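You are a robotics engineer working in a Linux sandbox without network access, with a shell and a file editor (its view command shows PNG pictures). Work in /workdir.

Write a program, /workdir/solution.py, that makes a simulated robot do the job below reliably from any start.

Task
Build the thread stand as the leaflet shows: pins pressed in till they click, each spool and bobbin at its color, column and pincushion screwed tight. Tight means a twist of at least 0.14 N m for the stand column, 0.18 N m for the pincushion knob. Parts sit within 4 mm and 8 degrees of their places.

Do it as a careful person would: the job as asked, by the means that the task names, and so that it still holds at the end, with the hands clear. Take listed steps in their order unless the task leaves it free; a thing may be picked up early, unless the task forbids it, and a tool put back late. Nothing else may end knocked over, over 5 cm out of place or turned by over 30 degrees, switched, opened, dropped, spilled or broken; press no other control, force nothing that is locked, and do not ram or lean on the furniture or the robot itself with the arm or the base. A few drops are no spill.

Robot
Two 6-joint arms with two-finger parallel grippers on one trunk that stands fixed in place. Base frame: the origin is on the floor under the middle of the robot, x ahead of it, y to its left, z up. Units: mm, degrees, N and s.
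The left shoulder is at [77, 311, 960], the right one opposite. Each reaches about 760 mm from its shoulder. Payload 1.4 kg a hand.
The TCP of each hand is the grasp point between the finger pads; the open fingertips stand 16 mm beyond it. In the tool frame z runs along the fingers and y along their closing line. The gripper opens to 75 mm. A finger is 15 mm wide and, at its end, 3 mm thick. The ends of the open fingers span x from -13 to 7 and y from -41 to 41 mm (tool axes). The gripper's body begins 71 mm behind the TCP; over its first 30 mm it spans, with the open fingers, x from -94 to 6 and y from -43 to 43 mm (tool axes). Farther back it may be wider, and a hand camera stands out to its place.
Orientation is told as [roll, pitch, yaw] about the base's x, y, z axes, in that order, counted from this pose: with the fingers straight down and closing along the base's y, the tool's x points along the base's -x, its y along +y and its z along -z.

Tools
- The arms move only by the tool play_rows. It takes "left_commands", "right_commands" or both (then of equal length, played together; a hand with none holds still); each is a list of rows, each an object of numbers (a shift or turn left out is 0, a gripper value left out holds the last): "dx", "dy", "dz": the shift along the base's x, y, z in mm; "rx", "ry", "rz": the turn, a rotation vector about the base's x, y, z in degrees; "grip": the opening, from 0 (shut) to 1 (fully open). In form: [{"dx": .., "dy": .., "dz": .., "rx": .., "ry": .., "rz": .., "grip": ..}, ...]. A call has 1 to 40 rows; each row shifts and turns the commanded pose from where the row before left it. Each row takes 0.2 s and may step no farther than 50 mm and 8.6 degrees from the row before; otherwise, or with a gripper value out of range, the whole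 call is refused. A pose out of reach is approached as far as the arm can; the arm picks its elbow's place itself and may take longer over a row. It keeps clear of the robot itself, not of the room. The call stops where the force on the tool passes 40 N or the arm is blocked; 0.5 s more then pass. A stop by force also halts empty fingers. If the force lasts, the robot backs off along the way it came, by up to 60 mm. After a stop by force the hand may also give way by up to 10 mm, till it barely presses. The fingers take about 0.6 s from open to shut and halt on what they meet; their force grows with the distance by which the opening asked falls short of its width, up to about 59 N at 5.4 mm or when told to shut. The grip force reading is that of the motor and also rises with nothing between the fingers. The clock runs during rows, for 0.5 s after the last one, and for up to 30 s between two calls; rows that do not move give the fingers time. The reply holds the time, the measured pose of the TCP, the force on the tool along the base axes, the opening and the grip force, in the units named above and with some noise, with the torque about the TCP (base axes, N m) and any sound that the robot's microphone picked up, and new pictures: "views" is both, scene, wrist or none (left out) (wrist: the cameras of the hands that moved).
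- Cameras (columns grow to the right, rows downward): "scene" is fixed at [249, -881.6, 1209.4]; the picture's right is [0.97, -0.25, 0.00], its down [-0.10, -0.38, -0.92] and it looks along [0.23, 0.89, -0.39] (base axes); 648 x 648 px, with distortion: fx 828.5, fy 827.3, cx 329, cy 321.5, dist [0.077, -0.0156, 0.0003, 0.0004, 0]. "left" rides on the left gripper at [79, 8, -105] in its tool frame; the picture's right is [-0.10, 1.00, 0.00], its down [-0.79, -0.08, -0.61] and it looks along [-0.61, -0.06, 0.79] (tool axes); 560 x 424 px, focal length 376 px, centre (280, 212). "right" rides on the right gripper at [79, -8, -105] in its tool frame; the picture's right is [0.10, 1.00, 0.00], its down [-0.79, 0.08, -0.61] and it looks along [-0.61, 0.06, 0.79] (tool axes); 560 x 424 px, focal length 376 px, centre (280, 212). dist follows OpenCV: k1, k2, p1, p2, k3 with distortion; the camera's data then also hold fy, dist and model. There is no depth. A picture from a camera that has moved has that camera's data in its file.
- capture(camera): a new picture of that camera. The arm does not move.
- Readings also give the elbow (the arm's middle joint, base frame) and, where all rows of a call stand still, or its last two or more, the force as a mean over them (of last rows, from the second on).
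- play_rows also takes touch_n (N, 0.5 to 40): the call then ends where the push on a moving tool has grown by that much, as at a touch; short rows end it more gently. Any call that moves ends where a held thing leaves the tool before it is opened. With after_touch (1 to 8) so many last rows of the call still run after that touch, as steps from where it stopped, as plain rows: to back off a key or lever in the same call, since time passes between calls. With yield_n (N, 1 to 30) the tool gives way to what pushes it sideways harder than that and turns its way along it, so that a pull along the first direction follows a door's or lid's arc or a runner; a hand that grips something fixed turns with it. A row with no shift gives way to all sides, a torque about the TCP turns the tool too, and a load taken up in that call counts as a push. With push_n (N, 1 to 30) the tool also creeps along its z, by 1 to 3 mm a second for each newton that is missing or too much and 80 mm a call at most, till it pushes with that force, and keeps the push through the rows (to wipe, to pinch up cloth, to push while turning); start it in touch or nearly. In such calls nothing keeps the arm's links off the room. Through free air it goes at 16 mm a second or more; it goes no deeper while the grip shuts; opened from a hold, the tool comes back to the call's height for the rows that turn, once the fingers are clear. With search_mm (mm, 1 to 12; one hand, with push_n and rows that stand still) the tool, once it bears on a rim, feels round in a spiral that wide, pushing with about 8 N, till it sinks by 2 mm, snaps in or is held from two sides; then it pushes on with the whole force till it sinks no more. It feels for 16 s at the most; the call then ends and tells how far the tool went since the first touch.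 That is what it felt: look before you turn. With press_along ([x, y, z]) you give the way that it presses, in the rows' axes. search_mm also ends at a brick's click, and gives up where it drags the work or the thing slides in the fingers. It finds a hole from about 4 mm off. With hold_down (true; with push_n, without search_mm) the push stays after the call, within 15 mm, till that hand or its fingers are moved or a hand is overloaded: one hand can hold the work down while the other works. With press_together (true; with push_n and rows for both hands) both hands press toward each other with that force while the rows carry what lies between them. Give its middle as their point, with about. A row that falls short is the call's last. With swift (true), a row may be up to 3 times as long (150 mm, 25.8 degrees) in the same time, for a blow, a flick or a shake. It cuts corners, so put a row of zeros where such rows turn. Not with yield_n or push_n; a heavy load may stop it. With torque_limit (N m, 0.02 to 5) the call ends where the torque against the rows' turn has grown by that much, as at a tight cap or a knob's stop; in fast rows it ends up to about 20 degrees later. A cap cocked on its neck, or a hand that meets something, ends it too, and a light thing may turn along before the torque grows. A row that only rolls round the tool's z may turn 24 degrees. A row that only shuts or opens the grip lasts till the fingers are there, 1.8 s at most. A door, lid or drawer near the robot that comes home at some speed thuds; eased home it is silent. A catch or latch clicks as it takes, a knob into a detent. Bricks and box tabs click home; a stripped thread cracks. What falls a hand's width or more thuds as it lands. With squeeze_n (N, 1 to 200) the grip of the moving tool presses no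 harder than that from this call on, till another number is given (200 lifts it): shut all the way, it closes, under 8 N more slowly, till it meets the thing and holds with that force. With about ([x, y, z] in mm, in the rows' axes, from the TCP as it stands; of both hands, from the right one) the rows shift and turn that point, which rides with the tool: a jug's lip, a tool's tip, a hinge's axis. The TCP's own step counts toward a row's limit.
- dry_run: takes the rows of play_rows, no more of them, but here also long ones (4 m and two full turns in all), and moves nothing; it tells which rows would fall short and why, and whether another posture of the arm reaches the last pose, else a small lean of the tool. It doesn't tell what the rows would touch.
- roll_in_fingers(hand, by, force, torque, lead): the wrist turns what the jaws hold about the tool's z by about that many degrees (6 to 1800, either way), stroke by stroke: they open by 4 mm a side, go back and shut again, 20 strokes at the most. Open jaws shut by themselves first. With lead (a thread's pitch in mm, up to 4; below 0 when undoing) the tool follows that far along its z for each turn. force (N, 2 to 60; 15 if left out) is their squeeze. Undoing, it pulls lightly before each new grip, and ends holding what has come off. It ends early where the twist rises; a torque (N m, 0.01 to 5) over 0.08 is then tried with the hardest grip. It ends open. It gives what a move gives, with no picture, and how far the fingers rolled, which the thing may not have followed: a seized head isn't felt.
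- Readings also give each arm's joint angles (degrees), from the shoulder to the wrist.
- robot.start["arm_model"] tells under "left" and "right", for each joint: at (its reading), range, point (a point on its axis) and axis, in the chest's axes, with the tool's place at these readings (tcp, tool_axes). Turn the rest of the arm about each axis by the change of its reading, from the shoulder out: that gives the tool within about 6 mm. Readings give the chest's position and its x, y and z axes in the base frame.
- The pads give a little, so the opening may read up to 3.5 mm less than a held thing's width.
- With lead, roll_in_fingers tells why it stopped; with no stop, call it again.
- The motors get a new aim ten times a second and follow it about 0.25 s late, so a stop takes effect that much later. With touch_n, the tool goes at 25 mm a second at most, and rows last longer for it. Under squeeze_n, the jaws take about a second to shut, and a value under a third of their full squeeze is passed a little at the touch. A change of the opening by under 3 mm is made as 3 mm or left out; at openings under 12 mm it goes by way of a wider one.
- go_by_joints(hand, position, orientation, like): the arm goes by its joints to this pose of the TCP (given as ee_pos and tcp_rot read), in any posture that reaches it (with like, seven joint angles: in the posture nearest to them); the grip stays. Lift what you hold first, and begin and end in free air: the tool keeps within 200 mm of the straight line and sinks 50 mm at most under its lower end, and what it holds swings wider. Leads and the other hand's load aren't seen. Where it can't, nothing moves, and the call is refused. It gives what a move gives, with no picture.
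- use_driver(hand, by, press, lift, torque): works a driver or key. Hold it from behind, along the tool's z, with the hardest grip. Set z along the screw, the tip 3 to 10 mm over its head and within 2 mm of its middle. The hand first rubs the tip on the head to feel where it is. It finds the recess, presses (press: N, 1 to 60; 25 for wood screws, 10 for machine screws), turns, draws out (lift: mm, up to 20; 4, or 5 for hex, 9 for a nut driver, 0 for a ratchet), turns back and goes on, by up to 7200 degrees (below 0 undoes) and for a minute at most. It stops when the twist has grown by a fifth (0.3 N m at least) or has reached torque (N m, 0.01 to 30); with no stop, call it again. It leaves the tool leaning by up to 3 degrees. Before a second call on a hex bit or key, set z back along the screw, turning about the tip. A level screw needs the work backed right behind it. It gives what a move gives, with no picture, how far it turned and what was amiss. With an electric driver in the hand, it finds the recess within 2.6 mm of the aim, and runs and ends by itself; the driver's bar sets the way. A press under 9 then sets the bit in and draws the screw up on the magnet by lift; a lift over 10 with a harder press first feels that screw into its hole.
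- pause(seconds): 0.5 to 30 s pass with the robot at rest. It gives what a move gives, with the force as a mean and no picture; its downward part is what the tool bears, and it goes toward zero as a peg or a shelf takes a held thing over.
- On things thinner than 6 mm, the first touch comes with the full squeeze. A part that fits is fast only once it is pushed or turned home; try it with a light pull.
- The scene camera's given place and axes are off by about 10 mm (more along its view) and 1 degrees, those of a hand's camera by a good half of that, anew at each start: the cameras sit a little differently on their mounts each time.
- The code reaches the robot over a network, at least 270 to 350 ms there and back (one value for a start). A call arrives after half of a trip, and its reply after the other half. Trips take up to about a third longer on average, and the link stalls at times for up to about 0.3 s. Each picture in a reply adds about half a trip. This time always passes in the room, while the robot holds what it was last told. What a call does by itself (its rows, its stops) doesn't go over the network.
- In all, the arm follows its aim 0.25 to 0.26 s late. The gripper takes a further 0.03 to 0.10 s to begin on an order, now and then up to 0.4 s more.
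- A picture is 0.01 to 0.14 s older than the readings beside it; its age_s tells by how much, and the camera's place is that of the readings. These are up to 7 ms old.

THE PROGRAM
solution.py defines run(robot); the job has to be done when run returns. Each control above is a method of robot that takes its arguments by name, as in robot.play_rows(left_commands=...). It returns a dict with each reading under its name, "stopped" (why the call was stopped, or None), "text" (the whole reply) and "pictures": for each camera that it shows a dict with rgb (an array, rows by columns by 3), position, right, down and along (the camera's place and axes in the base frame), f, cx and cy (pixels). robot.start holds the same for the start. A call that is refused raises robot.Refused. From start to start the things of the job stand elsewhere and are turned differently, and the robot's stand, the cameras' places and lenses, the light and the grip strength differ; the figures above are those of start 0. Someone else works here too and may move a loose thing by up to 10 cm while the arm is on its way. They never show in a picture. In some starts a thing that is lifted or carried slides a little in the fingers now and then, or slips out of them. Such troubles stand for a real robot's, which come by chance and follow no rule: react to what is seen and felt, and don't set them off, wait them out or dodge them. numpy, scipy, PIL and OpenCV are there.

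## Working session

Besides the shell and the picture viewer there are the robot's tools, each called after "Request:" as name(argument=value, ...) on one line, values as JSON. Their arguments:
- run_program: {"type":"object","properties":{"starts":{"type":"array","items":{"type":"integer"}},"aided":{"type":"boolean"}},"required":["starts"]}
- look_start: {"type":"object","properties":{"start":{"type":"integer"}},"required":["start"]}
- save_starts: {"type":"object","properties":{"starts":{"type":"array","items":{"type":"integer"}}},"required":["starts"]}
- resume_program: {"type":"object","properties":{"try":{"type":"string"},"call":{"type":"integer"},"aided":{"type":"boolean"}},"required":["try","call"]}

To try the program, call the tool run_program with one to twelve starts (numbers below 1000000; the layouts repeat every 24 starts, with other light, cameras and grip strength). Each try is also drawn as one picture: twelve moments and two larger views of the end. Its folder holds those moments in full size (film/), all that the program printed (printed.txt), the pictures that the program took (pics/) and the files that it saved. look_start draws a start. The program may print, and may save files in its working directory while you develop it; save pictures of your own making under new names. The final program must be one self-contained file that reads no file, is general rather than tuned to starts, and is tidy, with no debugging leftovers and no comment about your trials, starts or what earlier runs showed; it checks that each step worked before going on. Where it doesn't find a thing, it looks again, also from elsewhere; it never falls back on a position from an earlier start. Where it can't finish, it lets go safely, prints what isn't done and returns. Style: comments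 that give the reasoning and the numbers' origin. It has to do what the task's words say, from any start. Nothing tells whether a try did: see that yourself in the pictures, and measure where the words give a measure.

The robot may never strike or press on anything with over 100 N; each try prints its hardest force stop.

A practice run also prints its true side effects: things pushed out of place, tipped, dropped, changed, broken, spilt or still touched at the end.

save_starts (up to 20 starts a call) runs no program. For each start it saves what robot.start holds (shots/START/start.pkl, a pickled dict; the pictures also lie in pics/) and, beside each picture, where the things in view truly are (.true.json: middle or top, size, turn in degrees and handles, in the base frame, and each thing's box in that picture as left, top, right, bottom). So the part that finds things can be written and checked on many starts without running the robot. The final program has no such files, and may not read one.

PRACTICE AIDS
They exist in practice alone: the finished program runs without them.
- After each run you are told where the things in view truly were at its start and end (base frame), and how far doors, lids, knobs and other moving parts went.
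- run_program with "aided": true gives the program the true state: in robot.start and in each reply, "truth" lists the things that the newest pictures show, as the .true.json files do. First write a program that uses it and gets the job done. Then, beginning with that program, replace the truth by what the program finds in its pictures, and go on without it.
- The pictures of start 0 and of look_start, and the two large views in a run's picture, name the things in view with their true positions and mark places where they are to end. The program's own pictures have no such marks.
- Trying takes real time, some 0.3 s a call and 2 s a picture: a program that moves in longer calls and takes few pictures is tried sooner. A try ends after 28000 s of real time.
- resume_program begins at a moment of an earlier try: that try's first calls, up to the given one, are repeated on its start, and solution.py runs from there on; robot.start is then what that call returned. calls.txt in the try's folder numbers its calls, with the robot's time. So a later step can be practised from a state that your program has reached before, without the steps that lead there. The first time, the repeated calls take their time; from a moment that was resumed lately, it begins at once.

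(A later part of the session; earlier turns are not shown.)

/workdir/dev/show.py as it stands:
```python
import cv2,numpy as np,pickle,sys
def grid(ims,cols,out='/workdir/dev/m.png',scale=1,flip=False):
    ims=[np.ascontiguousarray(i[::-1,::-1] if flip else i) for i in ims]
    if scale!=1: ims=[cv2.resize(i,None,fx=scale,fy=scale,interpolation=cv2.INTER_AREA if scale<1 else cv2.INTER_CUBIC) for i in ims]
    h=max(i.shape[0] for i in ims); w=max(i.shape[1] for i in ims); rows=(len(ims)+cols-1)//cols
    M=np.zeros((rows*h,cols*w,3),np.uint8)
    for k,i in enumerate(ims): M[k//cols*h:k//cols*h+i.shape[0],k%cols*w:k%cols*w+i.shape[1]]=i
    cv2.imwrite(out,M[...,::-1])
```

```bash
cd /workdir && cat src/40_view.py src/50_things.py src/55_shapes.py
```

```text
# ---------------------------------------------------------------------------
# Pictures
# ---------------------------------------------------------------------------

# Labels of pixels. ROUGH marks outlines instead: those that are known only to a millimetre.
(RED, YELLOW, GREEN, BLUE, PURPLE, TEAL, PINK,
 WOOD, BOARD, BRASS, PALE, DARK, GREY_SPOT, WARM_SPOT, HIDDEN, ROUGH) = (1 << i for i in range(16))
# Hue (degrees), saturation and brightness of each material, with the table as white.
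MATERIALS = {RED: (350, 16, .5, 1, .12, 9), YELLOW: (41, 62, .5, 1, .2, 9),
             GREEN: (85, 155, .28, 1, .1, 9), BLUE: (205, 238, .36, 1, .1, 9),
             PURPLE: (252, 310, .28, 1, .1, 9), TEAL: (160, 200, .2, 1, .1, 9),
             PINK: (322, 354, .3, .72, .15, 9), WOOD: (20, 36, .38, .8, .18, 9),
             BOARD: (30, 44, .2, .47, .4, 9), BRASS: (28, 60, .56, 1, .1, 9),
             PALE: (0, 360, 0, .2, .35, 9), DARK: (0, 360, 0, 1, 0, .33)}


class View:
    """A picture from a hand camera, with the arm's readings when it was taken."""

    def __init__(self, arm, picture):
        self.arm, self.opening = arm, arm.opening
        self.motors, self.going = arm.motors, arm.going
        self.f, self.centre = picture["f"], np.array([picture["cx"], picture["cy"]]) - 0.5
        self.image = self.balanced(picture["rgb"])
        hue, saturation, value = cv2.split(cv2.cvtColor(cv2.GaussianBlur(self.image, (0, 0), 0.7),
                                                        cv2.COLOR_RGB2HSV))
        self.labels = np.zeros(hue.shape, np.uint16)
        for bit, (h0, h1, s0, s1, v0, v1) in MATERIALS.items():
            in_hue = (hue >= h0) & (hue <= h1) if h0 < h1 else (hue >= h0) | (hue <= h1)
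            self.labels[in_hue & (saturation >= s0) & (saturation <= s1) & (value >= v0) & (value <= v1)] |= bit
        self.mark_spots(hue, saturation, value)
        self.bars = self.edge_maps()
        self.place()

    def mark_spots(self, hue, saturation, value):
        """Bare metal has no steady colour, but it stands out from what is round it."""
        small = np.clip(self.image[::2, ::2] * 170, 0, 255).astype(np.uint8)
        contrast = self.image - cv2.resize(cv2.medianBlur(small, 25), hue.shape[::-1]) / np.float32(170)
        grey = ((saturation < 0.12) & (value > 0.6)).astype(np.float32)
        table = (cv2.blur(grey * value, (61, 61)) + 0.05) / (cv2.blur(grey, (61, 61)) + 0.05)
        unlike_table = (abs(value - table) > 0.13) | (saturation > 0.1)
        self.labels[(abs(contrast).max(2) > 0.11) & (saturation < 0.25) & unlike_table] |= GREY_SPOT
        self.labels[(contrast[..., 2] < -0.12) & (saturation > 0.35) & (hue > 25) & (hue < 60)] |= WARM_SPOT

    def edge_maps(self):
        """How clearly an edge runs through each pixel (0 to 255), for 8 directions of its normal."""
        soft = cv2.GaussianBlur(self.image, (0, 0), 0.9)
        x, y = cv2.Sobel(soft, -1, 1, 0) / 8, cv2.Sobel(soft, -1, 0, 1) / 8
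        plain, slanted = (x * x - y * y).sum(2), 2 * (x * y).sum(2)
        slopes = np.sqrt(np.maximum([plain * math.cos(a) + slanted * math.sin(a)
                                     for a in np.arange(8) * math.pi / 4], 0))
        # The grain of a picture gives slopes of up to about 0.008.
        slopes = np.maximum(slopes - 0.008, 0)
        return (255 * slopes / (slopes + 0.025)).astype(np.uint8)

    def balanced(self, rgb):
        """Scale the channels so that the table, which is bright and nearly grey, is 1."""
        some = rgb[::4, ::4].reshape(-1, 3).astype(np.float32) + 1
        some = some[some[:, 1] > 0.55 * np.percentile(some[:, 1], 90)]
        red, blue = np.log(some[:, [0, 2]] / some[:, 1:2]).T
        grey = some[(abs(red) < 0.2) & (blue > -0.27) & (blue < 0.25)]
        if len(grey) > 1200 or self.arm.white is None:
            self.arm.white = np.median(grey if len(grey) else some, axis=0)
        return rgb.astype(np.float32) / self.arm.white

    def camera(self, errors):
        """The tool's and the camera's poses under a calibration."""
        p, R = self.arm.pose_at(self.motors + errors[BACKLASH] * self.going, errors)
        shift, axes = self.arm.lens(errors)
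        return (p, R), (p + R @ shift, R @ axes)

    def place(self):
        """Take up the arm's present calibration, and blank out the hand and the border."""
        self.tool, (self.eye, self.axes) = self.camera(self.arm.errors)
        p, R = self.tool
        hand = np.zeros(self.labels.shape, np.uint8)
        pieces = [np.vstack([finger_corners(cut, self.opening, side) for cut in pair])
                  for side in (-1, 1) for pair in zip(FINGER_CUTS, FINGER_CUTS[1:])]
        x, z = CARRIAGE_EDGE
        pieces.append(np.array([(x, y, depth) for y in (-80, 80) for depth in (z, -110)]))
        for piece in pieces:
            hull = cv2.convexHull(self.project(p + piece @ R.T).round().astype(np.int32))
            cv2.fillConvexPoly(hand, hull, 1)
        hand[[0, -1]] = hand[:, [0, -1]] = 1
        self.labels &= HIDDEN - 1
        self.labels[cv2.dilate(hand, np.ones((5, 5), np.uint8)) > 0] |= HIDDEN

    def project(self, points):
        local = (points - self.eye) @ self.axes
        return local[..., :2] / np.maximum(local[..., 2:], 1.0) * self.f + self.centre

    def labels_at(self, pixels):
        rows, columns = self.labels.shape
        return self.labels[np.clip(pixels[..., 1] + 0.5, 0, rows - 1).astype(int),
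                           np.clip(pixels[..., 0] + 0.5, 0, columns - 1).astype(int)]

    def trace(self, outline):
        """An outline's pixels and outward normals.

        An outline holds points, their tangents, a way into the material on one side,
        that material, and the one on the other side (0: any other).
        """
        points, tangents, inward = outline[:3]
        pixels = self.project(points)
        along = self.project(points + 0.1 * tangents) - pixels
        normals = along[:, ::-1] * [1, -1] / (np.hypot(*along.T)[:, None] + 1e-9)
        normals[((self.project(points + 0.1 * inward) - pixels) * normals).sum(1) > 0] *= -1
        return pixels, normals

    def match(self, outline, shifts):
        """For each shift in pixels, how well each point of an outline agrees with the picture.

        An edge with the right material inside counts up to 1, a bare spot -0.25, and
        a point out of sight nothing.
        """
        pixels, normals = self.trace(outline)
        rows, columns = self.labels.shape
        spots = pixels[:, None] + shifts
        u, v = np.clip(spots + 0.5, 0, [columns - 1, rows - 1]).astype(int).transpose(2, 0, 1)
        direction = np.round(np.arctan2(normals[:, 1], normals[:, 0]) * 8 / math.pi).astype(int) % 8
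        inner = self.labels_at(spots - 2 * normals[:, None]) & outline[3][:, None] > 0
        agreement = self.bars[direction[:, None], v, u] * np.where(inner, 1.25, 0.4) / 255 - 0.25
        return np.where(self.labels[v, u] & HIDDEN, 0, agreement)

    def agreement(self, outline):
        return self.match(outline, np.zeros((1, 2))).sum()

    def edges(self, outline, reach):
        """Look for each point of an outline along its normal, up to `reach` pixels off.

        Returns which points are in sight, how sure each find is (0 to 1), the normals
        and the pixels found.
        """
        inner, outer = outline[3:]
        pixels, normals = self.trace(outline)
        # Half-pixel steps; 6 more at each end for telling the materials.
        offsets = np.arange(-2 * reach - 6, 2 * reach + 7) / 2
        lines = (pixels[:, None] + normals[:, None] * offsets[:, None]).astype(np.float32)
        # Three lines side by side even out the grain.
        aside = (normals[:, None, ::-1] * [1.2, -1.2]).astype(np.float32)
        colours = sum(cv2.remap(self.image, lines + k * aside, None, cv2.INTER_LINEAR, borderMode=cv2.BORDER_REPLICATE)
                      for k in (-1, 0, 1)) / 3
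        labels = self.labels_at(lines)
        count = len(offsets) - 12

        def share(mask, *shifts):
            return sum(mask[:, 6 + s:6 + s + count].astype(np.float32) for s in shifts) / len(shifts)

        is_inner = (labels & inner[:, None]) > 0
        is_outer = np.where(outer[:, None] > 0, (labels & outer[:, None]) > 0, ~is_inner)
        hidden = (labels & HIDDEN) > 0
        slope = np.zeros(labels.shape, np.float32)
        slope[:, 1:-1] = np.sqrt(((colours[:, 2:] - colours[:, :-2]) ** 2).sum(2))
        peaks = np.zeros_like(hidden)
        peaks[:, 1:-1] = (slope[:, 1:-1] >= slope[:, 2:]) & (slope[:, 1:-1] > slope[:, :-2])
        sure = share(peaks, 0) * np.clip(share(slope, 0) / 0.035 - 0.5, 0, 1) * (share(hidden, -2, 0, 2) == 0)
        sure *= 0.3 + 0.7 * share(is_inner, -3, -4, -6)
        merit = sure * np.sqrt(share(slope, 0)) * (0.4 + 0.6 * share(is_outer, 3, 4, 6))
        best = (merit * (1 - 0.5 * (offsets[6:-6] / reach) ** 2)).argmax(1)
        index = np.arange(len(pixels))
        # The edge lies at the middle of the slope's hump.
        near = best[:, None] + np.arange(3, 10)
        hump = np.maximum(slope[index[:, None], near] - 0.55 * slope[index, best + 6][:, None], 0) + 1e-9
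        found_at = (hump * offsets[near]).sum(1) / hump.sum(1)
        in_sight = ~hidden[:, len(offsets) // 2]
        return in_sight, in_sight * sure[index, best], normals, pixels + normals * found_at[:, None]


# ---------------------------------------------------------------------------
# The parts: all are turned shapes, so a profile tells what is seen of them
# from any side and how near a point is to them.
# ---------------------------------------------------------------------------

TABLE, BOARD_TOP, BASE_TOP = 750.0, 758.0, 771.5


class Shape:
    """A profile of (radius, height, material) runs from the axis at the foot round to the
    axis at the top. A material reaches from its corner to the next. The origin is at half height."""

    def __init__(self, name, profile, reversible=False):
        self.name, self.reversible = name, reversible
        corners = np.array([corner[:2] for corner in profile], float)
        self.radius, self.height = corners[:, 0].max(), corners[:, 1].max()
        self.size = math.hypot(self.radius, self.height / 2)
        self.corners = corners - [0, self.height / 2]
        self.materials = [corner[2] for corner in profile]
        self.runs = np.roll(self.corners, -1, axis=0) - self.corners
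        self.lengths = np.hypot(*self.runs.T)
        self.runs /= self.lengths[:, None]
        # Points on the surface, about 3 mm apart.
        rings = [corner + run * way for corner, run, length in zip(self.corners[:-1], self.runs, self.lengths)
                 for way in np.arange(0, length, 3)]
        self.surface = np.array([at_height(r * heading(a), z) for r, z in rings
                                 for a in np.linspace(0, 2 * math.pi, int(2 * r) + 1, endpoint=False)])
        # A table of signed distances in steps of 0.25 mm, to 12 mm outside the part.
        self.origin = np.array([0.0, -self.height / 2 - 12])
        solid = np.zeros((int(4 * self.height) + 97, int(4 * self.radius) + 49), np.uint8)
        cv2.fillPoly(solid, [np.round((self.corners - self.origin) * 4).astype(np.int32)], 1)
        self.distances = (cv2.distanceTransform(1 - solid, cv2.DIST_L2, 5)
                          - cv2.distanceTransform(solid, cv2.DIST_L2, 5)) / 4

    def distance(self, radius, height):
        rows, columns = self.distances.shape
        column, row = radius * 4 + 0.5, (height - self.origin[1]) * 4 + 0.5
        c, r = np.minimum(column, columns - 1), np.clip(row, 0, rows - 1)
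        return self.distances[r.astype(int), c.astype(int)] + np.hypot(column - c, row - r) / 4

    def rest_height(self, tilt):
        """How high the origin is when the shape touches the ground with its axis at this tilt."""
        return (self.corners[:, 0] * math.sin(tilt) - self.corners[:, 1] * math.cos(tilt)).max()

    def outline(self, eye, spacing):
        """The edges that an eye sees (both in the part's own frame), about `spacing` mm apart."""
        far, bearing = math.hypot(eye[0], eye[1]) + 1e-6, math.atan2(eye[1], eye[0])
        outward = self.runs[:, ::-1] * [1, -1]
        # A band faces the eye where gain * cos(angle from the eye's bearing) > level.
        gain = outward[:, 0] * far
        level = outward[:, 0] * self.corners[:, 0] - outward[:, 1] * (eye[2] - self.corners[:, 1])
        found = []
        for i, (r, z) in enumerate(self.corners):
            (dr, dz), (pr, pz) = self.runs[i], self.runs[i - 1]
            here, before = self.materials[i], self.materials[i - 1]
            if abs(level[i]) < abs(gain[i]) and outward[i, 0] > 0 and here:
                count = max(1, round(self.lengths[i] / spacing))
                way = (np.arange(count) + 0.5) * self.lengths[i] / count
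                for side in (-1, 1):
                    a = side * math.acos(level[i] / gain[i])
                    found += [(r + dr * s, z + dz * s, a, dr, 0, dz, -dz, 0, dr, here, 0) for s in way]
            if r < 1:
                continue
            bend = pr * dz - pz * dr
            crease = not here & before or abs(bend) > 0.8
            count = int(np.clip(2 * math.pi * r / spacing, 10, 90))
            for a in (np.arange(count) + 0.5) * 2 * math.pi / count:
                facing = gain[i] * math.cos(a) > level[i], gain[i - 1] * math.cos(a) > level[i - 1]
                if facing[0] and here and (crease if facing[1] else bend > 0):
                    found.append((r, z, a, 0, 1, 0, dr, 0, dz, here, before * facing[1]))
                elif facing[1] and before and (crease if facing[0] else bend > 0):
                    found.append((r, z, a, 0, 1, 0, -pr, 0, -pz, before, 0))
        rows = np.array(found).reshape(-1, 11)
        c, s = np.cos(rows[:, 2] + bearing), np.sin(rows[:, 2] + bearing)
        points = np.c_[rows[:, 0] * c, rows[:, 0] * s, rows[:, 1]]
        tangents, inward = (np.c_[v[:, 0] * c - v[:, 1] * s, v[:, 0] * s + v[:, 1] * c, v[:, 2]]
                            for v in (rows[:, 3:6], rows[:, 6:9]))
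        # Drop what the part itself covers.
        rays = eye - points
        rays /= np.linalg.norm(rays, axis=1)[:, None]
        probes = points[:, None] + rays[:, None] * np.geomspace(1, 2 * self.size, 24)[:, None]
        clear = self.distance(np.hypot(probes[..., 0], probes[..., 1]), probes[..., 2]).min(1) > -0.6
        return [a[clear] for a in (points, tangents, inward, rows[:, 9].astype(np.uint16),
                                   rows[:, 10].astype(np.uint16))]


# The base, as the leaflet shows it from above: clockwise from the peg, 60 degrees apart.
COLOURS = {"red": RED, "yellow": YELLOW, "green": GREEN, "blue": BLUE, "purple": PURPLE}
SITE_CIRCLE, DISC_RADIUS, DISC_RISE = 57.4, 18.4, 0.6
SITES = {name: SITE_CIRCLE * heading(-60 * DEG * i) for i, name in enumerate(["peg", *COLOURS])}


class BaseShape(Shape):
    """The base adds the rims of its coloured discs, which tell how it is turned, and the
    parts that stand on it. These are upright things in its own frame."""

    def __init__(self, parts=()):
        super().__init__("base", [(0, 0, 0), (82, 0.6, WOOD), (82, 20, WOOD), (0, 20, 0)])
        self.parts = list(parts)

    def outline(self, eye, spacing):
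        pieces = [(None, super().outline(eye, 1.5 * spacing))]
        count = int(np.clip(2 * math.pi * DISC_RADIUS / spacing, 16, 48))
        out = np.array([heading(a) for a in np.arange(count) * 2 * math.pi / count])
        for name, colour in COLOURS.items():
            middle = at_height(SITES[name], self.height / 2 + DISC_RISE)
            pieces.append((None, [middle + DISC_RADIUS * out, np.cross(UP, out), -out,
                                  np.full(count, colour, np.uint16), np.full(count, WOOD, np.uint16)]))
        for part in self.parts:
            points, tangents, inward, inner, outer = part.shape.outline(eye - part.p, spacing)
            # Parts that are only slipped on have a millimetre of play.
            play = 0 if part.shape in (STUD, PEG, COLUMN, PIN) else ROUGH
            pieces.append((part, [part.p + points, tangents, inward, inner | play, outer]))
        columns = [np.concatenate(column) for column in zip(*(piece for _, piece in pieces))]
        owners = np.concatenate([np.full(len(piece[0]), id(owner)) for owner, piece in pieces])
        clear = (owners == id(None)) | (columns[0][:, 2] > self.height / 2 - 0.5)
        for part in self.parts:
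            clear &= (owners == id(part)) | ~part.covers(columns[0], eye)
        return [column[clear] for column in columns]


class Thing:
    """A shape at a pose; its axis points from its foot to its top."""

    def __init__(self, shape, p, R):
        self.shape, self.p, self.R = shape, np.array(p, float), R
        self.support = self.evidence = self.in_sight = 0.0

    @property
    def axis(self):
        return self.R[:, 2]

    def at(self, height):
        """The point on the axis that far above the foot."""
        return self.p + self.axis * (height - self.shape.height / 2)

    def carried(self, p, R):
        """The thing after its frame has been put at a pose."""
        return Thing(self.shape, p + R @ self.p, R @ self.R)

    def relative(self, p, R):
        """The thing in the frame of a pose."""
        thing = copy.copy(self)
        thing.p, thing.R = (self.p - p) @ R, R.T @ self.R
        return thing

    def surface(self):
        return self.p + self.shape.surface @ self.R.T

    def distance(self, points):
        offset = points - self.p
        height = offset @ self.axis
        return self.shape.distance(np.sqrt(np.maximum((offset ** 2).sum(-1) - height ** 2, 0)), height)

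    def outline(self, view, others=()):
        spacing = max(4 * norm(view.eye - self.p) / view.f, self.shape.size / 18)
        points, tangents, inward, inner, outer = self.shape.outline((view.eye - self.p) @ self.R, spacing)
        points = self.p + points @ self.R.T
        clear = np.ones(len(points), bool)
        for other in others:
            if norm(other.p - self.p) > 1 or other.shape is not self.shape:
                clear &= ~other.covers(points, view.eye)
        return points[clear], tangents[clear] @ self.R.T, inward[clear] @ self.R.T, inner[clear], outer[clear]

    def covers(self, points, eye):
        """Which points the cylinder round this thing hides from an eye."""
        start, ray = (eye - self.p) @ self.R, (points - eye) @ self.R
        a = (ray[:, :2] ** 2).sum(1) + 1e-9
        middle = -ray[:, :2] @ start[:2] / a
        spread = middle ** 2 - (start[:2] @ start[:2] - self.shape.radius ** 2) / a
        half = np.sqrt(np.maximum(spread, 0))
        ends = (np.array([[-0.5], [0.5]]) * self.shape.height - start[2]) / (ray[:, 2] + 1e-9)
        enter, leave = np.maximum(middle - half, ends.min(0)), np.minimum(middle + half, ends.max(0))
        return (spread > 0) & (enter < np.minimum(leave, 0.985)) & (leave > 0)


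def search(guess, views, spans, frame=np.eye(3), others=()):
    """Try a guessed thing at all places up to `spans` mm along the first two axes of frame.

    Returns it at the best one, with the agreement summed over its outline as evidence.
    """
    step = max(1.7 * min(norm(view.eye - guess.p) / view.f for view in views), max(spans) / 22)
    a, b = (grid.ravel() for grid in np.meshgrid(*[np.arange(-int(s / step), int(s / step) + 1) for s in spans]))
    places = guess.p + step * (np.outer(a, frame[:, 0]) + np.outer(b, frame[:, 1]))
    total = np.zeros(len(places))
    for view in views:
        outline = guess.outline(view, others)
        skip = len(outline[0]) // 90 + 1
        shifts = view.project(places) - view.project(guess.p)
        total += skip * view.match([column[::skip] for column in outline], shifts).sum(0)
    best = (total - 0.1 * abs(total.max()) * (a * a + b * b) * (step / max(spans)) ** 2).argmax()
    thing = Thing(guess.shape, places[best], guess.R)
    thing.evidence = total[best]
    return thing


def fit(guess, views, shifts, turns, reaches=(4, 3, 2), frame=np.eye(3), others=(), pivot=None, start=None):
    """Move a guessed thing onto its edges in the pictures, and return it as a new one.

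    shifts (mm) and turns (degrees) say how far off the guess may be along and about the
    axes of frame, at the point pivot. The thing is placed as the last picture shows it; the
    other cameras may be a millimetre off. The result's evidence is the number of its
    outline's points that lie on edges, and its support their share.
    """
    thing = Thing(guess.shape, (start or guess).p, (start or guess).R)
    views, offsets = [copy.copy(view) for view in views], np.zeros(3 * len(views) - 3)
    prior = np.eye(6 + len(offsets))
    prior[:3, :3] = frame.T / np.array(shifts, float)[:, None]
    prior[3:6, 3:6] = frame.T / (np.array(turns, float)[:, None] * DEG)
    lever = np.zeros(3) if pivot is None else (pivot - guess.p) @ guess.R
    for reach in reaches:
        anchor = thing.p + thing.R @ lever
        slopes, misses, sures, weights, in_sight = [np.zeros((0, len(prior)))], [[]], [[]], [[]], 0
        for index, view in enumerate(views):
            outline = thing.outline(view, others)
            if len(outline[0]) == 0:
                continue
            rough = 1 + (outline[3] >= ROUGH) * 0.8 * view.f / norm(view.eye - thing.p)
            seen, sure, normals, pixels = view.edges(outline, max(reach, round(rough.max())))
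            in_sight += seen.sum()
            points, sure, normals, pixels, rough = (a[sure > 0] for a in (outline[0], sure, normals, pixels, rough))
            # How each point's pixel moves along its normal as the point moves.
            local = (points - view.eye) @ view.axes
            slope = np.c_[normals, -(normals * local[:, :2]).sum(1) / local[:, 2]] * (view.f / local[:, 2:])
            slope = slope @ view.axes.T / rough[:, None]
            slopes.append(np.c_[slope, np.cross(points - anchor, slope), np.kron(np.eye(len(views))[index, :-1], slope)])
            misses.append(((pixels - view.project(points)) * normals).sum(1) / rough)
            sures.append(sure)
            # Errors within a picture are related: it counts as 20 points of 0.4 pixels at most.
            weights.append(sure * min(1, 20 / max(sure.sum(), 1)) / 0.4 ** 2)
        slopes, misses, sures, weights = (np.concatenate(a) for a in (slopes, misses, sures, weights))
        drift = prior @ np.r_[anchor - guess.p - guess.R @ lever, turn_of(thing.R @ guess.R.T), offsets]
        left = misses
        for scale in (reach, reach / 2, reach / 3, reach / 3):
            weighted = slopes.T * (weights / (1 + (left / scale) ** 2) ** 2)
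            step = np.linalg.solve(weighted @ slopes + prior.T @ prior, weighted @ misses - prior.T @ drift)
            left = misses - slopes @ step
        thing.R = turn(step[3:6]) @ thing.R
        thing.p = anchor + step[:3] - thing.R @ lever
        offsets += step[6:]
        for view, shift in zip(views, step[6:].reshape(-1, 3)):
            view.eye = view.eye - shift
        thing.evidence = float(sures @ np.exp(-(left / 1.2) ** 2))
        thing.support, thing.in_sight = thing.evidence / max(in_sight, 1), in_sight
        if thing.evidence < 3:
            break
    return thing


def mirrored(lower_half, height):
    """The whole profile of a part that is alike at both ends."""
    materials = [corner[2] for corner in lower_half]
    upper = zip(lower_half[::-1], materials[-2::-1] + [0])
    return lower_half + [(r, height - z, material) for (r, z, _), material in upper]


# The profiles are measured from close pictures. Bores count as dark spots.
METAL = GREY_SPOT | DARK
BASE = BaseShape()
STUD = Shape("base stud", [(0, 0, 0), (3.9, 0, BRASS), (3.9, 12, BRASS), (2.9, 13, BRASS), (0, 13, 0)])
PEG = Shape("peg", [(0, 0, 0), (5.5, 0, WOOD), (5.5, 12, WOOD), (3.5, 14, WOOD), (0, 14, 0)])
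COLUMN = Shape("column", [(0, 0, DARK), (4.2, 0, WOOD), (12.4, 0, WOOD), (12.4, 12.7, WOOD), (10.3, 21.6, WOOD),
                          (10.3, 81, WOOD), (12.4, 89.6, WOOD), (12.4, 94.8, WOOD), (2.9, 94.8, BRASS),
                          (2.9, 107.8, BRASS), (1.7, 109, BRASS), (0, 109, 0)])
# A pin's end mirrors the colour of the disc that it nears.
GLOSS = BRASS | WOOD | DARK | RED | YELLOW | GREEN
PIN = Shape("pin", mirrored([(0, 0, GLOSS), (1.7, 0, GLOSS), (2.5, 0.8, GLOSS), (2.5, 12, BRASS)], 75), reversible=True)
SPOOLS = {name: Shape(name + " spool", mirrored(
    [(0, 0, DARK), (3.3, 0, PALE), (5, 0, colour), (11.4, 0, PALE), (13.5, 0, PALE), (13.5, 3.2, PALE),
     (12.8, 3.2, colour)], 45), reversible=True) for name, colour in COLOURS.items()}
BOBBINS = {name: Shape(name + " bobbin", mirrored(
    [(0, 0, DARK), (3, 0, colour), (10, 0, colour), (10, 0.8, colour), (9.15, 0.8, colour)], 11.6),
    reversible=True) for name, colour in COLOURS.items()}
# The thimble's side mirrors whatever it stands on.
MIRROR = METAL | PALE | BOARD | WOOD
THIMBLE = Shape("thimble", [(0, 0, DARK), (7, 0, MIRROR), (8.9, 0, MIRROR), (7.8, 19, MIRROR),
                            (6.9, 22, METAL | PALE), (0, 22, 0)])
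DISH = Shape("dish", [(0, 0, 0), (3.4, 0, TEAL), (37.5, 0, TEAL), (39.1, 14.5, TEAL), (35.5, 14.5, TEAL),
                      (35.1, 3.4, TEAL), (3.4, 3.4, 0), (0, 3.4, 0)])
CLOTH = PINK | ROUGH
CUSHION = Shape("pincushion", [(0, 0, DARK), (3.2, 0, WOOD), (11.8, 0, WOOD), (11.8, 13.5, WOOD),
                               (20.8, 19, WOOD | BOARD), (20.8, 30.5, CLOTH)]
                + [(22 * math.cos(a), 36.2 + 14.3 * math.sin(a), CLOTH) for a in np.arange(0, 91, 15) * DEG])
```

```bash
cd /workdir && cat dev/trace.py dev/y2.py dev/y3.py dev/ov.py dev/sm.py dev/ed.py dev/d7.py dev/t11.py
```

```text
import sys,pickle,time,traceback
np.set_printoptions(precision=1,suppress=True,linewidth=200)
class Spy:
    def __init__(s,robot): s.r=robot; s.calls=0; s.pics=0; s.t=robot.start['time_s']; s.start=robot.start; s.Refused=robot.Refused; s.truth={}
    def __getattr__(s,n):
        f=getattr(s.r,n)
        def g(**k):
            r=f(**k); s.calls+=1; s.t=r['time_s']
            if r['pictures']:
                s.pics+=1
                for p in r['pictures'].values(): p['n']=s.pics
            if r['stopped']: say('STOP',r['stopped'])
            if r.get('heard'): say('heard',r['heard'])
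            return r
        return g
SPY=None; REC=None
def say(*a): print('%4.0f c%d p%d'%(SPY.t,SPY.calls,SPY.pics),*a)
def rec(*a): pickle.dump(a,REC); REC.flush()
def pack(t): return None if t is None else (t.shape.name,t.p,t.R,[(x.shape.name,x.p) for x in getattr(t.shape,'parts',[])],t.support,t.evidence)
_vi=View.__init__
def _view_init(self,arm,picture):
    _vi(self,arm,picture); self.n=picture.get('n',0); self.truth=arm.reply.get('truth')
    rec('view',self.n,dict(side=arm.side,motors=arm.motors,command=arm.command,opening=arm.opening,errors=arm.errors,t=SPY.t,truth=self.truth,white=arm.white,held=pack(arm.held),pic={k:picture[k] for k in('f','cx','cy')}))
View.__init__=_view_init
def wrap_(cls,name,after=None,before=None):
    f=getattr(cls,name)
    def g(self,*a,**k):
        c0=time.process_time(); b=before(self,*a,**k) if before else None
        try: r=f(self,*a,**k)
        except Trouble as e: say('!',name,e); raise
        if after: after(self,r,b,time.process_time()-c0,*a,**k)
        return r
    setattr(cls,name,g)
def tl(t): return '%s %s t%.0f s%.2f e%.0f'%(t.shape.name,t.p,angle(t.axis,UP)/DEG,t.support,t.evidence)
TN={'spool':'embroidery spool','bobbin':'bobbin','dish':'notions dish','thimble':'thimble','pin':'spool pin','column':'stand column','pincushion':'pincushion knob'}
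def _base(s,r,b,c,view):
    rec('fit',view.n,'base',pack(r)); say('  base',r.p,'d',r.p-b.p,'yaw%+.1f'%(turn_of(r.R@b.R.T)[2]/DEG),'s%.2f e%.0f'%(r.support,r.evidence))
wrap_(Eyes,'sight_base',_base,lambda s,v:s.table.base)
def _held(s,r,b,c,view,*a,**k):
    t=r.carried(*view.tool); t.support,t.evidence=r.support,r.evidence; rec('fit',view.n,'held',pack(t)); say('  held d',r.p-b.p,'turn',turn_of(swing(b.axis,r.axis))/DEG,'s%.2f e%.0f'%(r.support,r.evidence),'SLID' if s.gripped is not b else '','w',view.arm.opening)
wrap_(Hands,'sight_held',_held,lambda s,v,*a,**k:s.gripped)
def _insp(s,r,b,c,guess):
    say('inspect',guess.shape.name,guess.p,'->',tl(r[0]) if r[0] else None,'cpu%.0f'%c)
    for v in r[1]: rec('fit',v.n,'inspect',pack(r[0] or guess))
wrap_(Eyes,'inspect',_insp)
def _refit(s,r,b,c,thing,views):
    if sys._getframe(2).f_code.co_name=='reach': rec('fit',views[-1].n,'reach%d'%len(views),pack(r)); say('  refit',len(views),'d',r.p-thing.p,'s%.2f e%.0f'%(r.support,r.evidence))
wrap_(Eyes,'refit',_refit)
def hl(h): return '%s lean%.0f d%.0f az%.0f c%.1f'%(h.arm.side,h.grasp.lean/DEG,h.grasp.pad[2],math.atan2(*-h.grasp.hand(h.thing)[1][1::-1,0])/DEG,h.cost)
wrap_(Planner,'route',lambda s,r,b,c,*a:say('route',hl(r[0]),'->',hl(r[1]),r[1].thing.p,'t%.0f'%(angle(r[1].thing.axis,UP)/DEG),'SEAT' if r[2] else 'REST','cpu%.0f'%c))
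wrap_(Arm,'settle',lambda s,r,b,c,*a,**k:k.get('tries')!=0 and say('  settle %.1f in %d'%(r,SPY.calls-b)),lambda *a,**k:SPY.calls)
def ft(a): return 'F %s'%np.array(a.reply[a.side+'_contact_force'])
wrap_(Arm,'sink',lambda s,r,b,c,way,force:say('  sink %.1f:'%way,s.pose()[0]-b[0],'in',SPY.calls-b[1],ft(s)),lambda s,*a:(s.pose()[0],SPY.calls))
wrap_(Hands,'close',lambda s,r,b,c,arm,g,sh:say('  close',arm.opening,arm.reply[arm.side+'_grasp_force']))
wrap_(Hands,'put',lambda s,r,b,c,h:say('put',tl(s.table.loose[-1])))
wrap_(Builder,'insert',lambda s,r,b,c,h,seat:say('inserted',seat.shape.name))
def tru(arm):
    if not arm.held or not arm.reply.get('truth'): return ''
    t=arm.held.carried(*arm.pose()); L=[x for x in arm.reply['truth'] if x['name']==TN[t.shape.name.split()[-1]] and norm(x['centre']-t.p)<25]
    return 'bel %.1f true %s t%s'%(t.at(0)[2],L[0]['foot_top_z'][0],L[0]['tilt']) if L else ''
wrap_(Builder,'sink_and_aim',lambda s,r,b,c,arm,seat,*a:say('  depth %.1f'%s.depth(arm,seat,*r),tru(arm)))
wrap_(Builder,'bearing_aim',lambda s,r,b,c,arm,seat,*a:say('  bears',arm.held.shape.name,'%.1f'%b),lambda s,*a:s.depth(*a))
wrap_(Builder,'lower',lambda s,r,b,c,arm,seat,*a:say('  lowered',r,'%.1f'%s.depth(arm,seat,*a),tru(arm)))
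wrap_(Builder,'check',lambda s,r,b,c,seat,*a:say('checked',seat.shape.name,'%.1f'%r,'looks',SPY.pics-b),lambda *a:SPY.pics)
wrap_(Builder,'slide_base',lambda s,r,b,c,h,shift:say('slid base',hl(h),shift))
wrap_(Builder,'lift_off',lambda s,r,b,c,*a:say('lifted off'))
wrap_(Builder,'press_top',lambda s,r,b,c,*a:say('pressed top'))
def _sent(s,r,b,c,*a,**k):
    rec('send',SPY.calls,SPY.t,s.side,s.command,s.motors,s.lead.copy(),s.reply[s.side+'_contact_force'],s.reply[s.side+'_torque'],sys._getframe(2).f_code.co_name)
    if sys._getframe(3).f_code.co_name=='press':
        L=sys._getframe(3).f_locals; h,t=s.pose(); say('    push',L['force'],h+t@L['point']-L['p']-L['R']@L['point'],turn_of(t@L['R'].T)/DEG,ft(s))
wrap_(Arm,'send',_sent)
wrap_(Builder,'press',lambda s,r,b,c,arm,*a,**k:say('press',arm.clicked,SPY.calls-b,ft(arm)),lambda *a,**k:SPY.calls)
wrap_(Builder,'off_seat',lambda s,r,b,c,seat,v:say('height',seat.shape.name,*([None] if r is None else ['s%.2f'%r.support,'t%.0f'%(angle(r.axis,UP)/DEG),'%.1f'%r.p[2]])))
wrap_(Builder,'swing_round',lambda s,r,b,c,arm,pose,ax,an,push=0,**k:push and say('  swing %.0f push %d twist %.2f'%(an[-1]/DEG,push,r),ft(arm)))
wrap_(Planner,'stroke',lambda s,r,b,c,*a:say('stroke',r[0] and hl(r[0]),'%.0f'%(r[1]/DEG)))
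def _surv(s,r,b,c):
    say('survey cpu%.0f'%c,'base',s.table.base.p,'front',MAP_X[s.table.top].min(),'; '.join('%s %s t%.0f s%.2f'%(t.shape.name,t.p[:2].astype(int),angle(t.axis,UP)/DEG,t.support) for t in s.table.loose if t.support<.5 or angle(t.axis,UP)>.2))
wrap_(Eyes,'survey',_surv)
wrap_(Calibration,'solve',lambda s,r,b,c:say('calib %.2f'%r,len(s.sightings)))
SEATS=[x for seats in STEPS for x in seats]
def state(s,*a):
    say('=====',*[x[0].shape.name for x in a]); tb=s.table
    rec('state',SPY.calls,dict(mounted=[SEATS.index(x) for x in s.mounted],done=[SEATS.index(x) for x in s.done],arms=[(a.errors,a.command,a.lead,a.white) for a in s.arms],base=pack(tb.base),loose=[pack(t) for t in tb.loose]))
    pickle.dump({k:v for k,v in tb.__dict__.items() if k not in('base','loose')},open('maps.pkl','wb'))
wrap_(Builder,'advance',None,state); wrap_(Builder,'audit',None,state)
def records(d):
    f=open(f'/workdir/runs/{d}/rec.pkl','rb'); o=[]
    while True:
        try: o.append(pickle.load(f))
        except EOFError: return o
ALLSHAPES={s.name:s for s in [STUD,PEG,COLUMN,PIN,THIMBLE,DISH,CUSHION,*SPOOLS.values(),*BOBBINS.values()]}
def unpack(k):
    t=Thing(BaseShape([Thing(ALLSHAPES[n],p,np.eye(3)) for n,p in k[3]]) if k[0]=='base' else ALLSHAPES[k[0]],k[1],k[2]); t.support,t.evidence=k[4:]; return t
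def resumed(robot,d,call):
    S=[r[2] for r in records(d) if r[0]=='state' and r[1]==call][-1]; b=Builder(robot)
    for a,v in zip(b.arms,S['arms']): a.errors,a.command,a.lead,a.white=v
    tb=b.table=Table.__new__(Table); tb.__dict__.update(pickle.load(open(f'/workdir/runs/{d}/maps.pkl','rb')))
    tb.base,tb.loose=unpack(S['base']),[unpack(k) for k in S['loose']]; b.planner=Planner(b.arms,tb)
    b.mounted={SEATS[i]:p for i,p in zip(S['mounted'],tb.base.shape.parts[2:])}; b.done={SEATS[i] for i in S['done']}; b.handy=tb.base.p.copy() if b.mounted else None; return b
def onward(b,steps,limit=3600,tries=3):
    """build, going on past failed steps"""
    for seats in steps:
        sh=seats[0].shape; site=seats[0].site
        if SPY.t>limit: return
        if sh not in(PIN,COLUMN,THIMBLE) and not any(x.shape in(PIN,COLUMN) and apart(x.site,site)<1 for x in b.done): continue
        if 'bobbin' in sh.name and not any('spool' in x.shape.name and apart(x.site,site)<1 for x in b.done): continue
        try:
            for _ in range(4*len(seats)):
                if free:=[x for x in seats if x not in b.done]: b.persist(b.advance,free,tries=tries)
        except Trouble: say('GAVE UP',sh.name)
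def dev(f):
    def run(robot):
        global SPY,REC
        SPY=Spy(robot); REC=open('rec.pkl','wb'); sys.stdout=open('out.txt','w',buffering=1); t0=time.time()
        try: f(SPY)
        except Exception: traceback.print_exc(file=sys.stdout)
        finally: say('END real %.0f cpu %.0f'%(time.time()-t0,time.process_time())); sys.stdout=sys.__stdout__
    return run
run=dev(run)
@dev
def run(robot):
    b=resumed(robot,'033_start46',65); onward(b,[STEPS[0]],tries=5)
@dev
def run(robot):
    b=Builder(robot); b.persist(b.survey); onward(b,[STEPS[12]],limit=900,tries=5)
"""ov.py run 'ids' [cols size crop_mm]: logged views with the fits that were made in them"""
from off import *
def records(d):
    f=open(f'/workdir/runs/{d}/rec.pkl','rb'); o=[]
    while True:
        try: o.append(pickle.load(f))
        except EOFError: return o
ALLSHAPES={s.name:s for s in [STUD,PEG,COLUMN,PIN,THIMBLE,DISH,CUSHION,*SPOOLS.values(),*BOBBINS.values()]}
def unpack(k):
    if k is None: return None
    t=Thing(BaseShape([Thing(ALLSHAPES[n],p,np.eye(3)) for n,p in k[3]]) if k[0]=='base' else ALLSHAPES[k[0]],k[1],k[2]); t.support,t.evidence=k[4:]; return t
class Run:
    def __init__(s,d):
        s.d=glob.glob(f'/workdir/runs/{d}')[0].split('/')[-1]; s.R=records(s.d); s.files=sorted(glob.glob(f'/workdir/runs/{s.d}/pics/*.png'),key=lambda f:int(f.split('/')[-1].split('_')[0]))[3:]
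        s.V={r[1]:r[2] for r in s.R if r[0]=='view'}
        class Rb: start=pickle.load(open('/workdir/shots/0/start.pkl','rb'))
        s.arms={h:Arm(Rb,h) for h in('left','right')}
        for v in s.V.values(): s.arms[v['side']].errors=v['errors']
    def view(s,n):
        v=s.V[n]; a=s.arms[v['side']]; a.motors,a.command,a.opening,a.white=v['motors'],v['command'],v['opening'],v['white']; a.held=unpack(v['held'])
        w=View(a,dict(v['pic'],rgb=cv2.imread(s.files[n-1])[...,::-1].copy())); w.n=n; w.t=v['t']; w.truth=v['truth']; w.held=a.held; return w
    def fits(s,n): return {r[2]:unpack(r[3]) for r in s.R if r[0]=='fit' and r[1]==n}
    def table(s,call=None):
        S=[r[2] for r in s.R if r[0]=='state' and (call is None or r[1]<=call)][-1]; tb=Table.__new__(Table); tb.__dict__.update(pickle.load(open(f'/workdir/runs/{s.d}/maps.pkl','rb')))
        tb.inland=room_in(tb.top); tb.base,tb.loose=unpack(S['base']),[unpack(k) for k in S['loose']]; return tb
    def pic(s,n,size=400,crop=None):
        if n not in s.V: return cv2.resize(cv2.imread(s.files[n-1])[::-1,::-1,::-1],(size,size*424//560),interpolation=cv2.INTER_AREA)
        w=s.view(n); F=s.fits(n); T=list(F.values()); main=[t for k,t in F.items() if k!='base']
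        c=(main[0].p if main else w.tool[0],crop) if crop else None
        if crop and 'held' in F: c=(F['held'].at(5),crop)
        im=draw(w,T,crop=c,size=size,others=main)[::-1,::-1].copy()
        if not crop: im=cv2.resize(im,(size,size*424//560),interpolation=cv2.INTER_AREA)
        cv2.putText(im,f"{s.d[:3]}/{s.d.split('start')[1]} p{n} t{w.t:.0f}",(4,16),0,.5,(255,0,255),1); return im
if __name__=='__main__':
    A=sys.argv[1:]+[None]*3; r=Run(A[0]); grid([r.pic(n,int(A[3] or 400),A[4] and float(A[4])) for n in eval(A[1])],int(A[2] or 4))
"""sm.py run: one-line-per-step summary of all its starts"""
import sys,glob,re
for d in sorted(glob.glob(f'/workdir/runs/{sys.argv[1]}*'),key=lambda d:int(d.split('start')[1])):
    L=open(d+'/out.txt').read().split('\n'); o=[]; sinks=0; cur=''
    for i,l in enumerate(L):
        w=l.split()
        if 'Traceback' in l: o.append('CRASH '+' '.join(x.strip() for x in L[i:] if 'Error' in x or 'Trouble' in x)[:150]+' @'+[x.split()[-1] for x in L[i:] if x.startswith('  File')][-1])
        elif l.startswith('Trouble'): o.append('<'+l[9:].replace('the ','')[:60]+' '+L[i-1].split()[2]+'>')
        elif len(w)<4: continue
        elif w[3]=='=====':
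            n=''.join(x[0] for x in w[4:-1])+(w[-1][:3] if w[-1]!='pincushion' else 'cush') if len(w)>4 else 'drag'; o.append('|'+n); sinks=0
        elif w[3]=='inspect' and 'None' in l: o.append('miss')
        elif w[3]=='depth': sinks+=1
        elif w[3]=='GAVE': o.append('GAVEUP')
        elif w[3]=='pressed': o.append('top')
        elif w[3]=='checked' and int(w[-1])>0: o.append('looks'+w[-1])
        elif w[3]=='inserted': sinks-=w[4] in('pin','column','pincushion'); o[-1]+='' if sinks==1 else f'x{sinks}'
        elif w[3]=='put': o.append('put')
        elif w[3]=='STOP': o.append('STOP:'+l.split('STOP')[1][:40])
        elif w[3]=='heard' and 'snap' not in l: o.append('HEARD:'+w[4])
        elif 'SLID' in l: o.append('slid'+w[2])
        elif w[3]=='press': o.append('' if w[4]=='True' else 'noclick')
        elif w[3]=='height' and w[4] not in('column','pincushion') and w[-1]!='None' and abs(float(w[-1]))>1.5: o.append('h='+w[-1]+w[2])
        elif w[3]=='swing' and int(w[6])>6: cur=w[8]
        elif w[3]=='END': o.append(f't{w[0]} cpu{w[-1]}')
        if cur and (len(w)>3 and w[3] in('=====','END')): o.insert(-1,'T'+cur); cur=''
    print(d.split('/')[-1],' '.join(x for x in o if x).replace(' |','|'))
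def sub(f,a,b):
    f='/workdir/src/'+f if '/' not in f else f; s=open(f).read(); assert s.count(a)>=1,(f,a); open(f,'w').write(s.replace(a,b))
def between(f,a,b,new):
    f='/workdir/src/'+f if '/' not in f else f; s=open(f).read(); i=s.index(a); j=s.index(b,i) if b else len(s); open(f,'w').write(s[:i]+new+s[j:])
from off import *
from alltruth import ALL
for s in eval(sys.argv[1]):
    arms,tb=loadtable(s); tb.inland=room_in(tb.top); tb.rack=[]; P=Planner(list(arms.values()),tb); t0=time.time(); o=[]
    tb.loose=[t for t in tb.loose if t.shape is not THIMBLE or tb.level[cell_of(t.p)]>750]
    p0=tb.base.p.copy(); n=P.nearer_base()
    if apart(n,p0)>25: tb.base.p=n
    tb.loose=[t for t in tb.loose if t.shape is not COLUMN]; tb.base.shape.parts.append(STEPS[0][0].part())
    seats=list(STEPS[1]); pins=sorted([t for t in tb.loose if t.shape is PIN],key=lambda t:apart(t.p,tb.base.p))
    for t in pins: t.R=np.eye(3); t.p[2]=799.5
    for k in range(5):
        th=pins[min(k,len(pins)-1)]
        if th not in tb.loose: tb.loose.append(th)
        try: pick,put,seat=P.route(th,seats)
        except Trouble: o.append('FAIL'); seat=None; pick=None
        tb.loose.remove(th)
        if pick: o.append(f"{'' if seat else '*'}{pick.arm.side[0].upper()}{pick.grasp.lean/DEG:.0f}:{pick.cost:.1f}+{put.cost:.1f}")
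        seat=seat or seats[0]; seats.remove(seat); tb.base.shape.parts.append(seat.part())
    print(s,'%.0fs'%(time.time()-t0),p0[:2].astype(int),tb.base.p[:2].astype(int),'r%.0f'%apart(tb.base.p,P.arms[1].root),' '.join(o),flush=True)
from ov import *
import time
np.set_printoptions(precision=1,suppress=True,linewidth=200)
r=Run('033_start46'); tb=r.table(66)
for n in (43,44,45,46,47,48,49,50): print(n,[ (x['centre'],x['tilt'],x['yaw']) for x in r.V[n]['truth'] if 'column' in x['name']])
tb.loose=[t for t in tb.loose if t.shape is not COLUMN]
for ids in eval(sys.argv[1]):
    views=[r.view(n) for n in ids]; t0=time.process_time()
    F=tb.candidates(COLUMN,views); print(ids,[(t.p,round(angle(t.axis,UP)/DEG),round(t.support,2),round(t.evidence)) for t in F],time.process_time()-t0)
```

```bash
cd /workdir/dev && cat off.py | head -70; cat t13.py; (python d7.py 'range(0,12)' > /tmp/a0.txt &  python d7.py 'range(12,24)' > /tmp/a1.txt; wait); cat /tmp/a0.txt /tmp/a1.txt
```

```text
"""Offline: exec the sources, fake arms/views from the 009 runs."""
import sys,glob,pickle,time; sys.path.insert(0,'/workdir/dev')
for _f in sorted(glob.glob('/workdir/src/*.py')): exec(compile(open(_f).read(),_f,'exec'))
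from show import grid
np.set_printoptions(precision=2,suppress=True,linewidth=200)
def draw(view,things,reach=3,crop=None,size=300,others=()):
    im=np.clip(view.image*210,0,255).astype(np.uint8)
    if crop is None: k,o=1,np.zeros(2)
    else:
        c=view.project(crop[0]); r=crop[1]*view.f/norm(crop[0]-view.eye); k=size/(2*r); o=c-r
        im=cv2.warpAffine(im,np.array([[1/k,0,o[0]],[0,1/k,o[1]]]),(size,size),flags=cv2.INTER_CUBIC|cv2.WARP_INVERSE_MAP)
    for t in things:
        ol=t.outline(view,others)
        if len(ol[0])==0: continue
        seen,found,n,px=view.edges(ol,reach); uv=view.project(ol[0])
        for a,b,s,f in zip((uv-o)*k,(px-o)*k,seen,found):
            if s: cv2.circle(im,tuple(int(x*16) for x in a),12 if crop else 8,(0,255,0) if f>.5 and norm(a-b)/k<1 else (255,0,0),-1,cv2.LINE_AA,4)
    return im
def load9(s):
    import v as _v
    V=_v.load(s)
    class Rb: start=V[0]['r']
    arms={h:Arm(Rb,h) for h in('left','right')}; views=[]
    for v in V:
        a=arms[v['h']]; a.read(v['r']); a.command=v['qc']; w=View(a,v['pic']); w.tag=v['tag']; w.truth=v['r']['truth']; views+=[w]*int(v['q'][2]>.6 and not(s==9 and v is V[16]))
    return arms,views
def calibrate(arms,views,verbose=False):
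    C=Calibration(list(arms.values()))
    for a in arms.values(): C.add_fingers([w for w in views if w.arm is a])
    C.solve(); [w.place() for w in views]
    ok=[C.add(w) for w in views]; m=C.solve(); [w.place() for w in views]
    if verbose: print(''.join('x' if o else '.' for o in ok),'miss %.2f'%m)
    return C
def loadrun(d,final=True):
    """Views of a dev run; with final, all get the arm's last calibration."""
    L=pickle.load(open(f'/workdir/runs/{d}/views.pkl','rb')); st=pickle.load(open('/workdir/shots/0/start.pkl','rb'))
    class Rb: start=st
    arms={h:Arm(Rb,h) for h in('left','right')}; views=[]
    for v in L: arms[v['side']].errors=v['errors']
    last={h:a.errors for h,a in arms.items()}
    for i,v in enumerate(L):
        a=arms[v['side']]; a.motors,a.command,a.opening=v['motors'],v['command'],v['opening']; a.errors=last[v['side']] if final else v['errors']
        w=View(a,dict(v['pic'],rgb=cv2.imdecode(v['pic']['rgb'],1))); w.tag=v.get('tag'); w.truth=v['truth']; w.t=v['t']; w.index=i; w.rec=v; views.append(w)
    return arms,views
def survey(s):
    """Survey views of a layout, calibrated, with all truths."""
    d=glob.glob(f'/workdir/runs/02[78]_start{s}'); d=sorted(d)[-1].split('/')[-1]
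    arms,views=loadrun(d); S=pickle.load(open(f'/workdir/runs/{d}/state.pkl','rb'))
    for h,a in arms.items(): a.errors=S['arms'][h][0].copy(); a.errors[17]+=1.5
    for w in views: w.place()
    base=Thing(BASE,*S['things']['base'][1:]); base.p[2]+=1.5; T={}
    from alltruth import ALL
    for t in ALL[s]+[t for w in views for t in w.truth]: T[(t['name'],tuple(t['centre']))]=t
    T=list(T.values()); shift=at_height(base.p-np.array([t for t in T if 'base' in t['name']][0]['centre']),0)
    for t in T: t['p']=np.array(t['centre'])+shift
    return arms,views,base,T
LAYOUTS=[s for s in range(24) if s!=18]
SHAPES={s.name:s for s in [COLUMN,PIN,THIMBLE,DISH,CUSHION,*SPOOLS.values(),*BOBBINS.values()]}
def loadtable(s):
    D=pickle.load(open(f'/workdir/dev/things{s}.pkl','rb')); tb=Table.__new__(Table); tb.__dict__.update(D['maps'])
    tb.base=Thing(BaseShape([Thing(STUD,at_height(UP,16.5),np.eye(3)),Thing(PEG,at_height(SITES['peg'],17),np.eye(3))]),*D['base']); tb.loose=[Thing(SHAPES[n],p,R) for n,p,R in D['things']]
    class Rb: start=pickle.load(open('/workdir/shots/0/start.pkl','rb'))
    arms={h:Arm(Rb,h) for h in('left','right')}
    for h,a in arms.items(): a.errors=D['errors'][h]
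    return arms,tb
def mapim(tb,k=3):
    im=np.zeros(MAP_X.shape+(3,),np.uint8); im[tb.top]=150; im[tb.bare]=220; im[tb.level>750]=(200,160,90); im[(tb.level>750)&tb.bare]=(235,205,150); im[tb.relief>770]=(150,80,30); im[(MAP_X>tb.easel)&tb.top]-=40
    im=cv2.resize(im,None,fx=k,fy=k,interpolation=cv2.INTER_NEAREST)
    for t in tb.things():
        col={'red':(255,0,0),'yellow':(220,200,0),'green':(0,160,0),'blue':(0,0,255),'purple':(150,0,200),'dish':(0,170,170),'pincushion':(255,80,170),'base':(200,120,60)}.get(t.shape.name.split()[0],(0,0,0))
"""first push of each pin: joints"""
from ov import *
import re
np.set_printoptions(precision=1,suppress=True,linewidth=220,sign=' ')
for d in sorted(glob.glob('/workdir/runs/'+sys.argv[1])):
    d=d.split('/')[-1]; r=Run(d); S={x[1]:x for x in r.R if x[0]=='send'}; L=[l for l in open(f'/workdir/runs/{d}/out.txt')]
    for i,l in enumerate(L):
        if ' push 3 ' in l and 'push' not in L[i-1] and 'swing' not in l:
            c=int(l.split()[1][1:]); x=S[c]; y=S[max(k for k in S if k<c)]; a=r.arms[x[3]]
            a.command,a.motors=y[4],y[5]; p0,R=a.pose(); q0=a.q; a.command,a.motors=x[4],x[5]; p1,R1=a.pose(); f=unit(at_height(-R[:,0],0)); M=np.array([f,cross(UP,f),UP])
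            res=[m for m in L[i:] if ' press ' in m][0].split()[4:6]; rt=[m for m in L[:i] if 'route' in m][-1].split()
            miss=np.array([float(v) for v in re.search(r'\[(.*?)\]',l).group(1).split()])
            print(d[-3:],c,x[3][0],rt[11],rt[13],'miss',M@miss,'dq',(x[5]-y[5])/DEG,'lead0',(y[4]-y[5])/DEG,'lead1',(x[4]-x[5])/DEG,*res)
0 5s [519  34] [445   9] r494 R36:0.0+2.4 R30:0.2+0.2 R30:0.0+0.2 R30:0.0+0.2 R24:0.0+0.0
1 9s [501  66] [415  30] r485 R24:0.0+1.2 R24:0.0+0.1 R24:0.0+0.0 R18:0.0+0.0 R24:0.0+0.0
2 9s [507 113] [358  87] r488 L36:0.0+0.5 R24:0.0+0.4 R30:0.0+0.2 R18:0.0+0.0 R18:0.0+0.0
3 9s [537   9] [376   3] r438 R24:0.0+0.1 R18:0.0+0.0 R18:0.0+0.0 R18:0.0+0.0 R18:0.0+0.0
4 8s [493 -32] [349 -18] r404 R18:0.0+0.0 R18:0.0+0.0 R18:0.0+0.0 R18:0.0+0.0 R18:0.0+0.0
5 6s [624   2] [448   0] r490 R24:0.9+1.3 R30:0.0+0.3 R24:0.7+0.1 R24:0.1+0.0 R24:0.0+0.0
6 9s [544  78] [394  45] r480 R24:0.9+0.9 R24:0.0+0.1 R18:0.0+0.0 R18:0.0+0.0 R18:0.0+0.0
7 9s [563  61] [400  48] r487 R24:0.0+0.9 R36:0.0+0.6 R24:0.0+0.0 R18:0.0+0.0 R18:0.0+0.0
8 10s [528   0] [370   9] r438 R24:0.0+0.1 R18:0.0+0.0 R18:0.0+0.0 R18:0.0+0.0 R18:0.0+0.0
9 9s [577 -53] [388 -21] r431 R18:0.0+0.0 R18:0.0+0.0 R18:0.0+0.0 R18:0.0+0.0 R18:0.0+0.0
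10 11s [513 105] [373  78] r491 L36:0.0+0.6 L36:0.3+0.6 R24:0.0+0.0 R24:0.0+0.0 R18:0.0+0.0
11 10s [496  57] [367  36] r455 R24:0.0+0.1 R18:0.0+0.0 R18:0.0+0.0 R18:0.0+0.0 R18:0.0+0.0
12 8s [594 144] [409 108] r537 L42:0.3+1.9 R36:0.0+1.2 R36:0.0+0.7 R24:0.0+0.0 R18:0.0+0.0
13 9s [431 111] [352  63] r466 R24:0.0+0.2 R24:0.0+0.1 R24:0.0+0.1 R18:0.0+0.0 R18:0.0+0.0
14 9s [533 139] [409 105] r535 L36:0.2+0.6 R30:0.0+0.2 R30:0.0+0.2 R18:0.0+0.0 R18:0.0+0.0
15 6s [627 -30] [457 -30] r480 R24:0.1+0.6 R24:0.0+0.1 R24:0.0+0.1 R24:0.1+0.0 R24:0.1+0.0
16 9s [509  40] [364  54] r467 R24:0.0+0.4 R24:0.0+0.2 R18:0.0+0.0 R18:0.0+0.0 R18:0.0+0.0
17 9s [516  16] [367   0] r429 R18:0.0+0.0 R18:0.0+0.0 R18:0.0+0.0 R18:0.0+0.0 R18:0.0+0.0Traceback (most recent call last):
  File "/workdir/dev/d7.py", line 4, in <module>
    arms,tb=loadtable(s); tb.inland=room_in(tb.top); tb.rack=[]; P=Planner(list(arms.values()),tb); t0=time.time(); o=[]
            ~~~~~~~~~^^^
  File "/workdir/dev/off.py", line 60, in loadtable
    D=pickle.load(open(f'/workdir/dev/things{s}.pkl','rb')); tb=Table.__new__(Table); tb.__dict__.update(D['maps'])
                  ~~~~^^^^^^^^^^^^^^^^^^^^^^^^^^^^^^^^^^^^
FileNotFoundError: [Errno 2] No such file or directory: '/workdir/dev/things18.pkl'
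```

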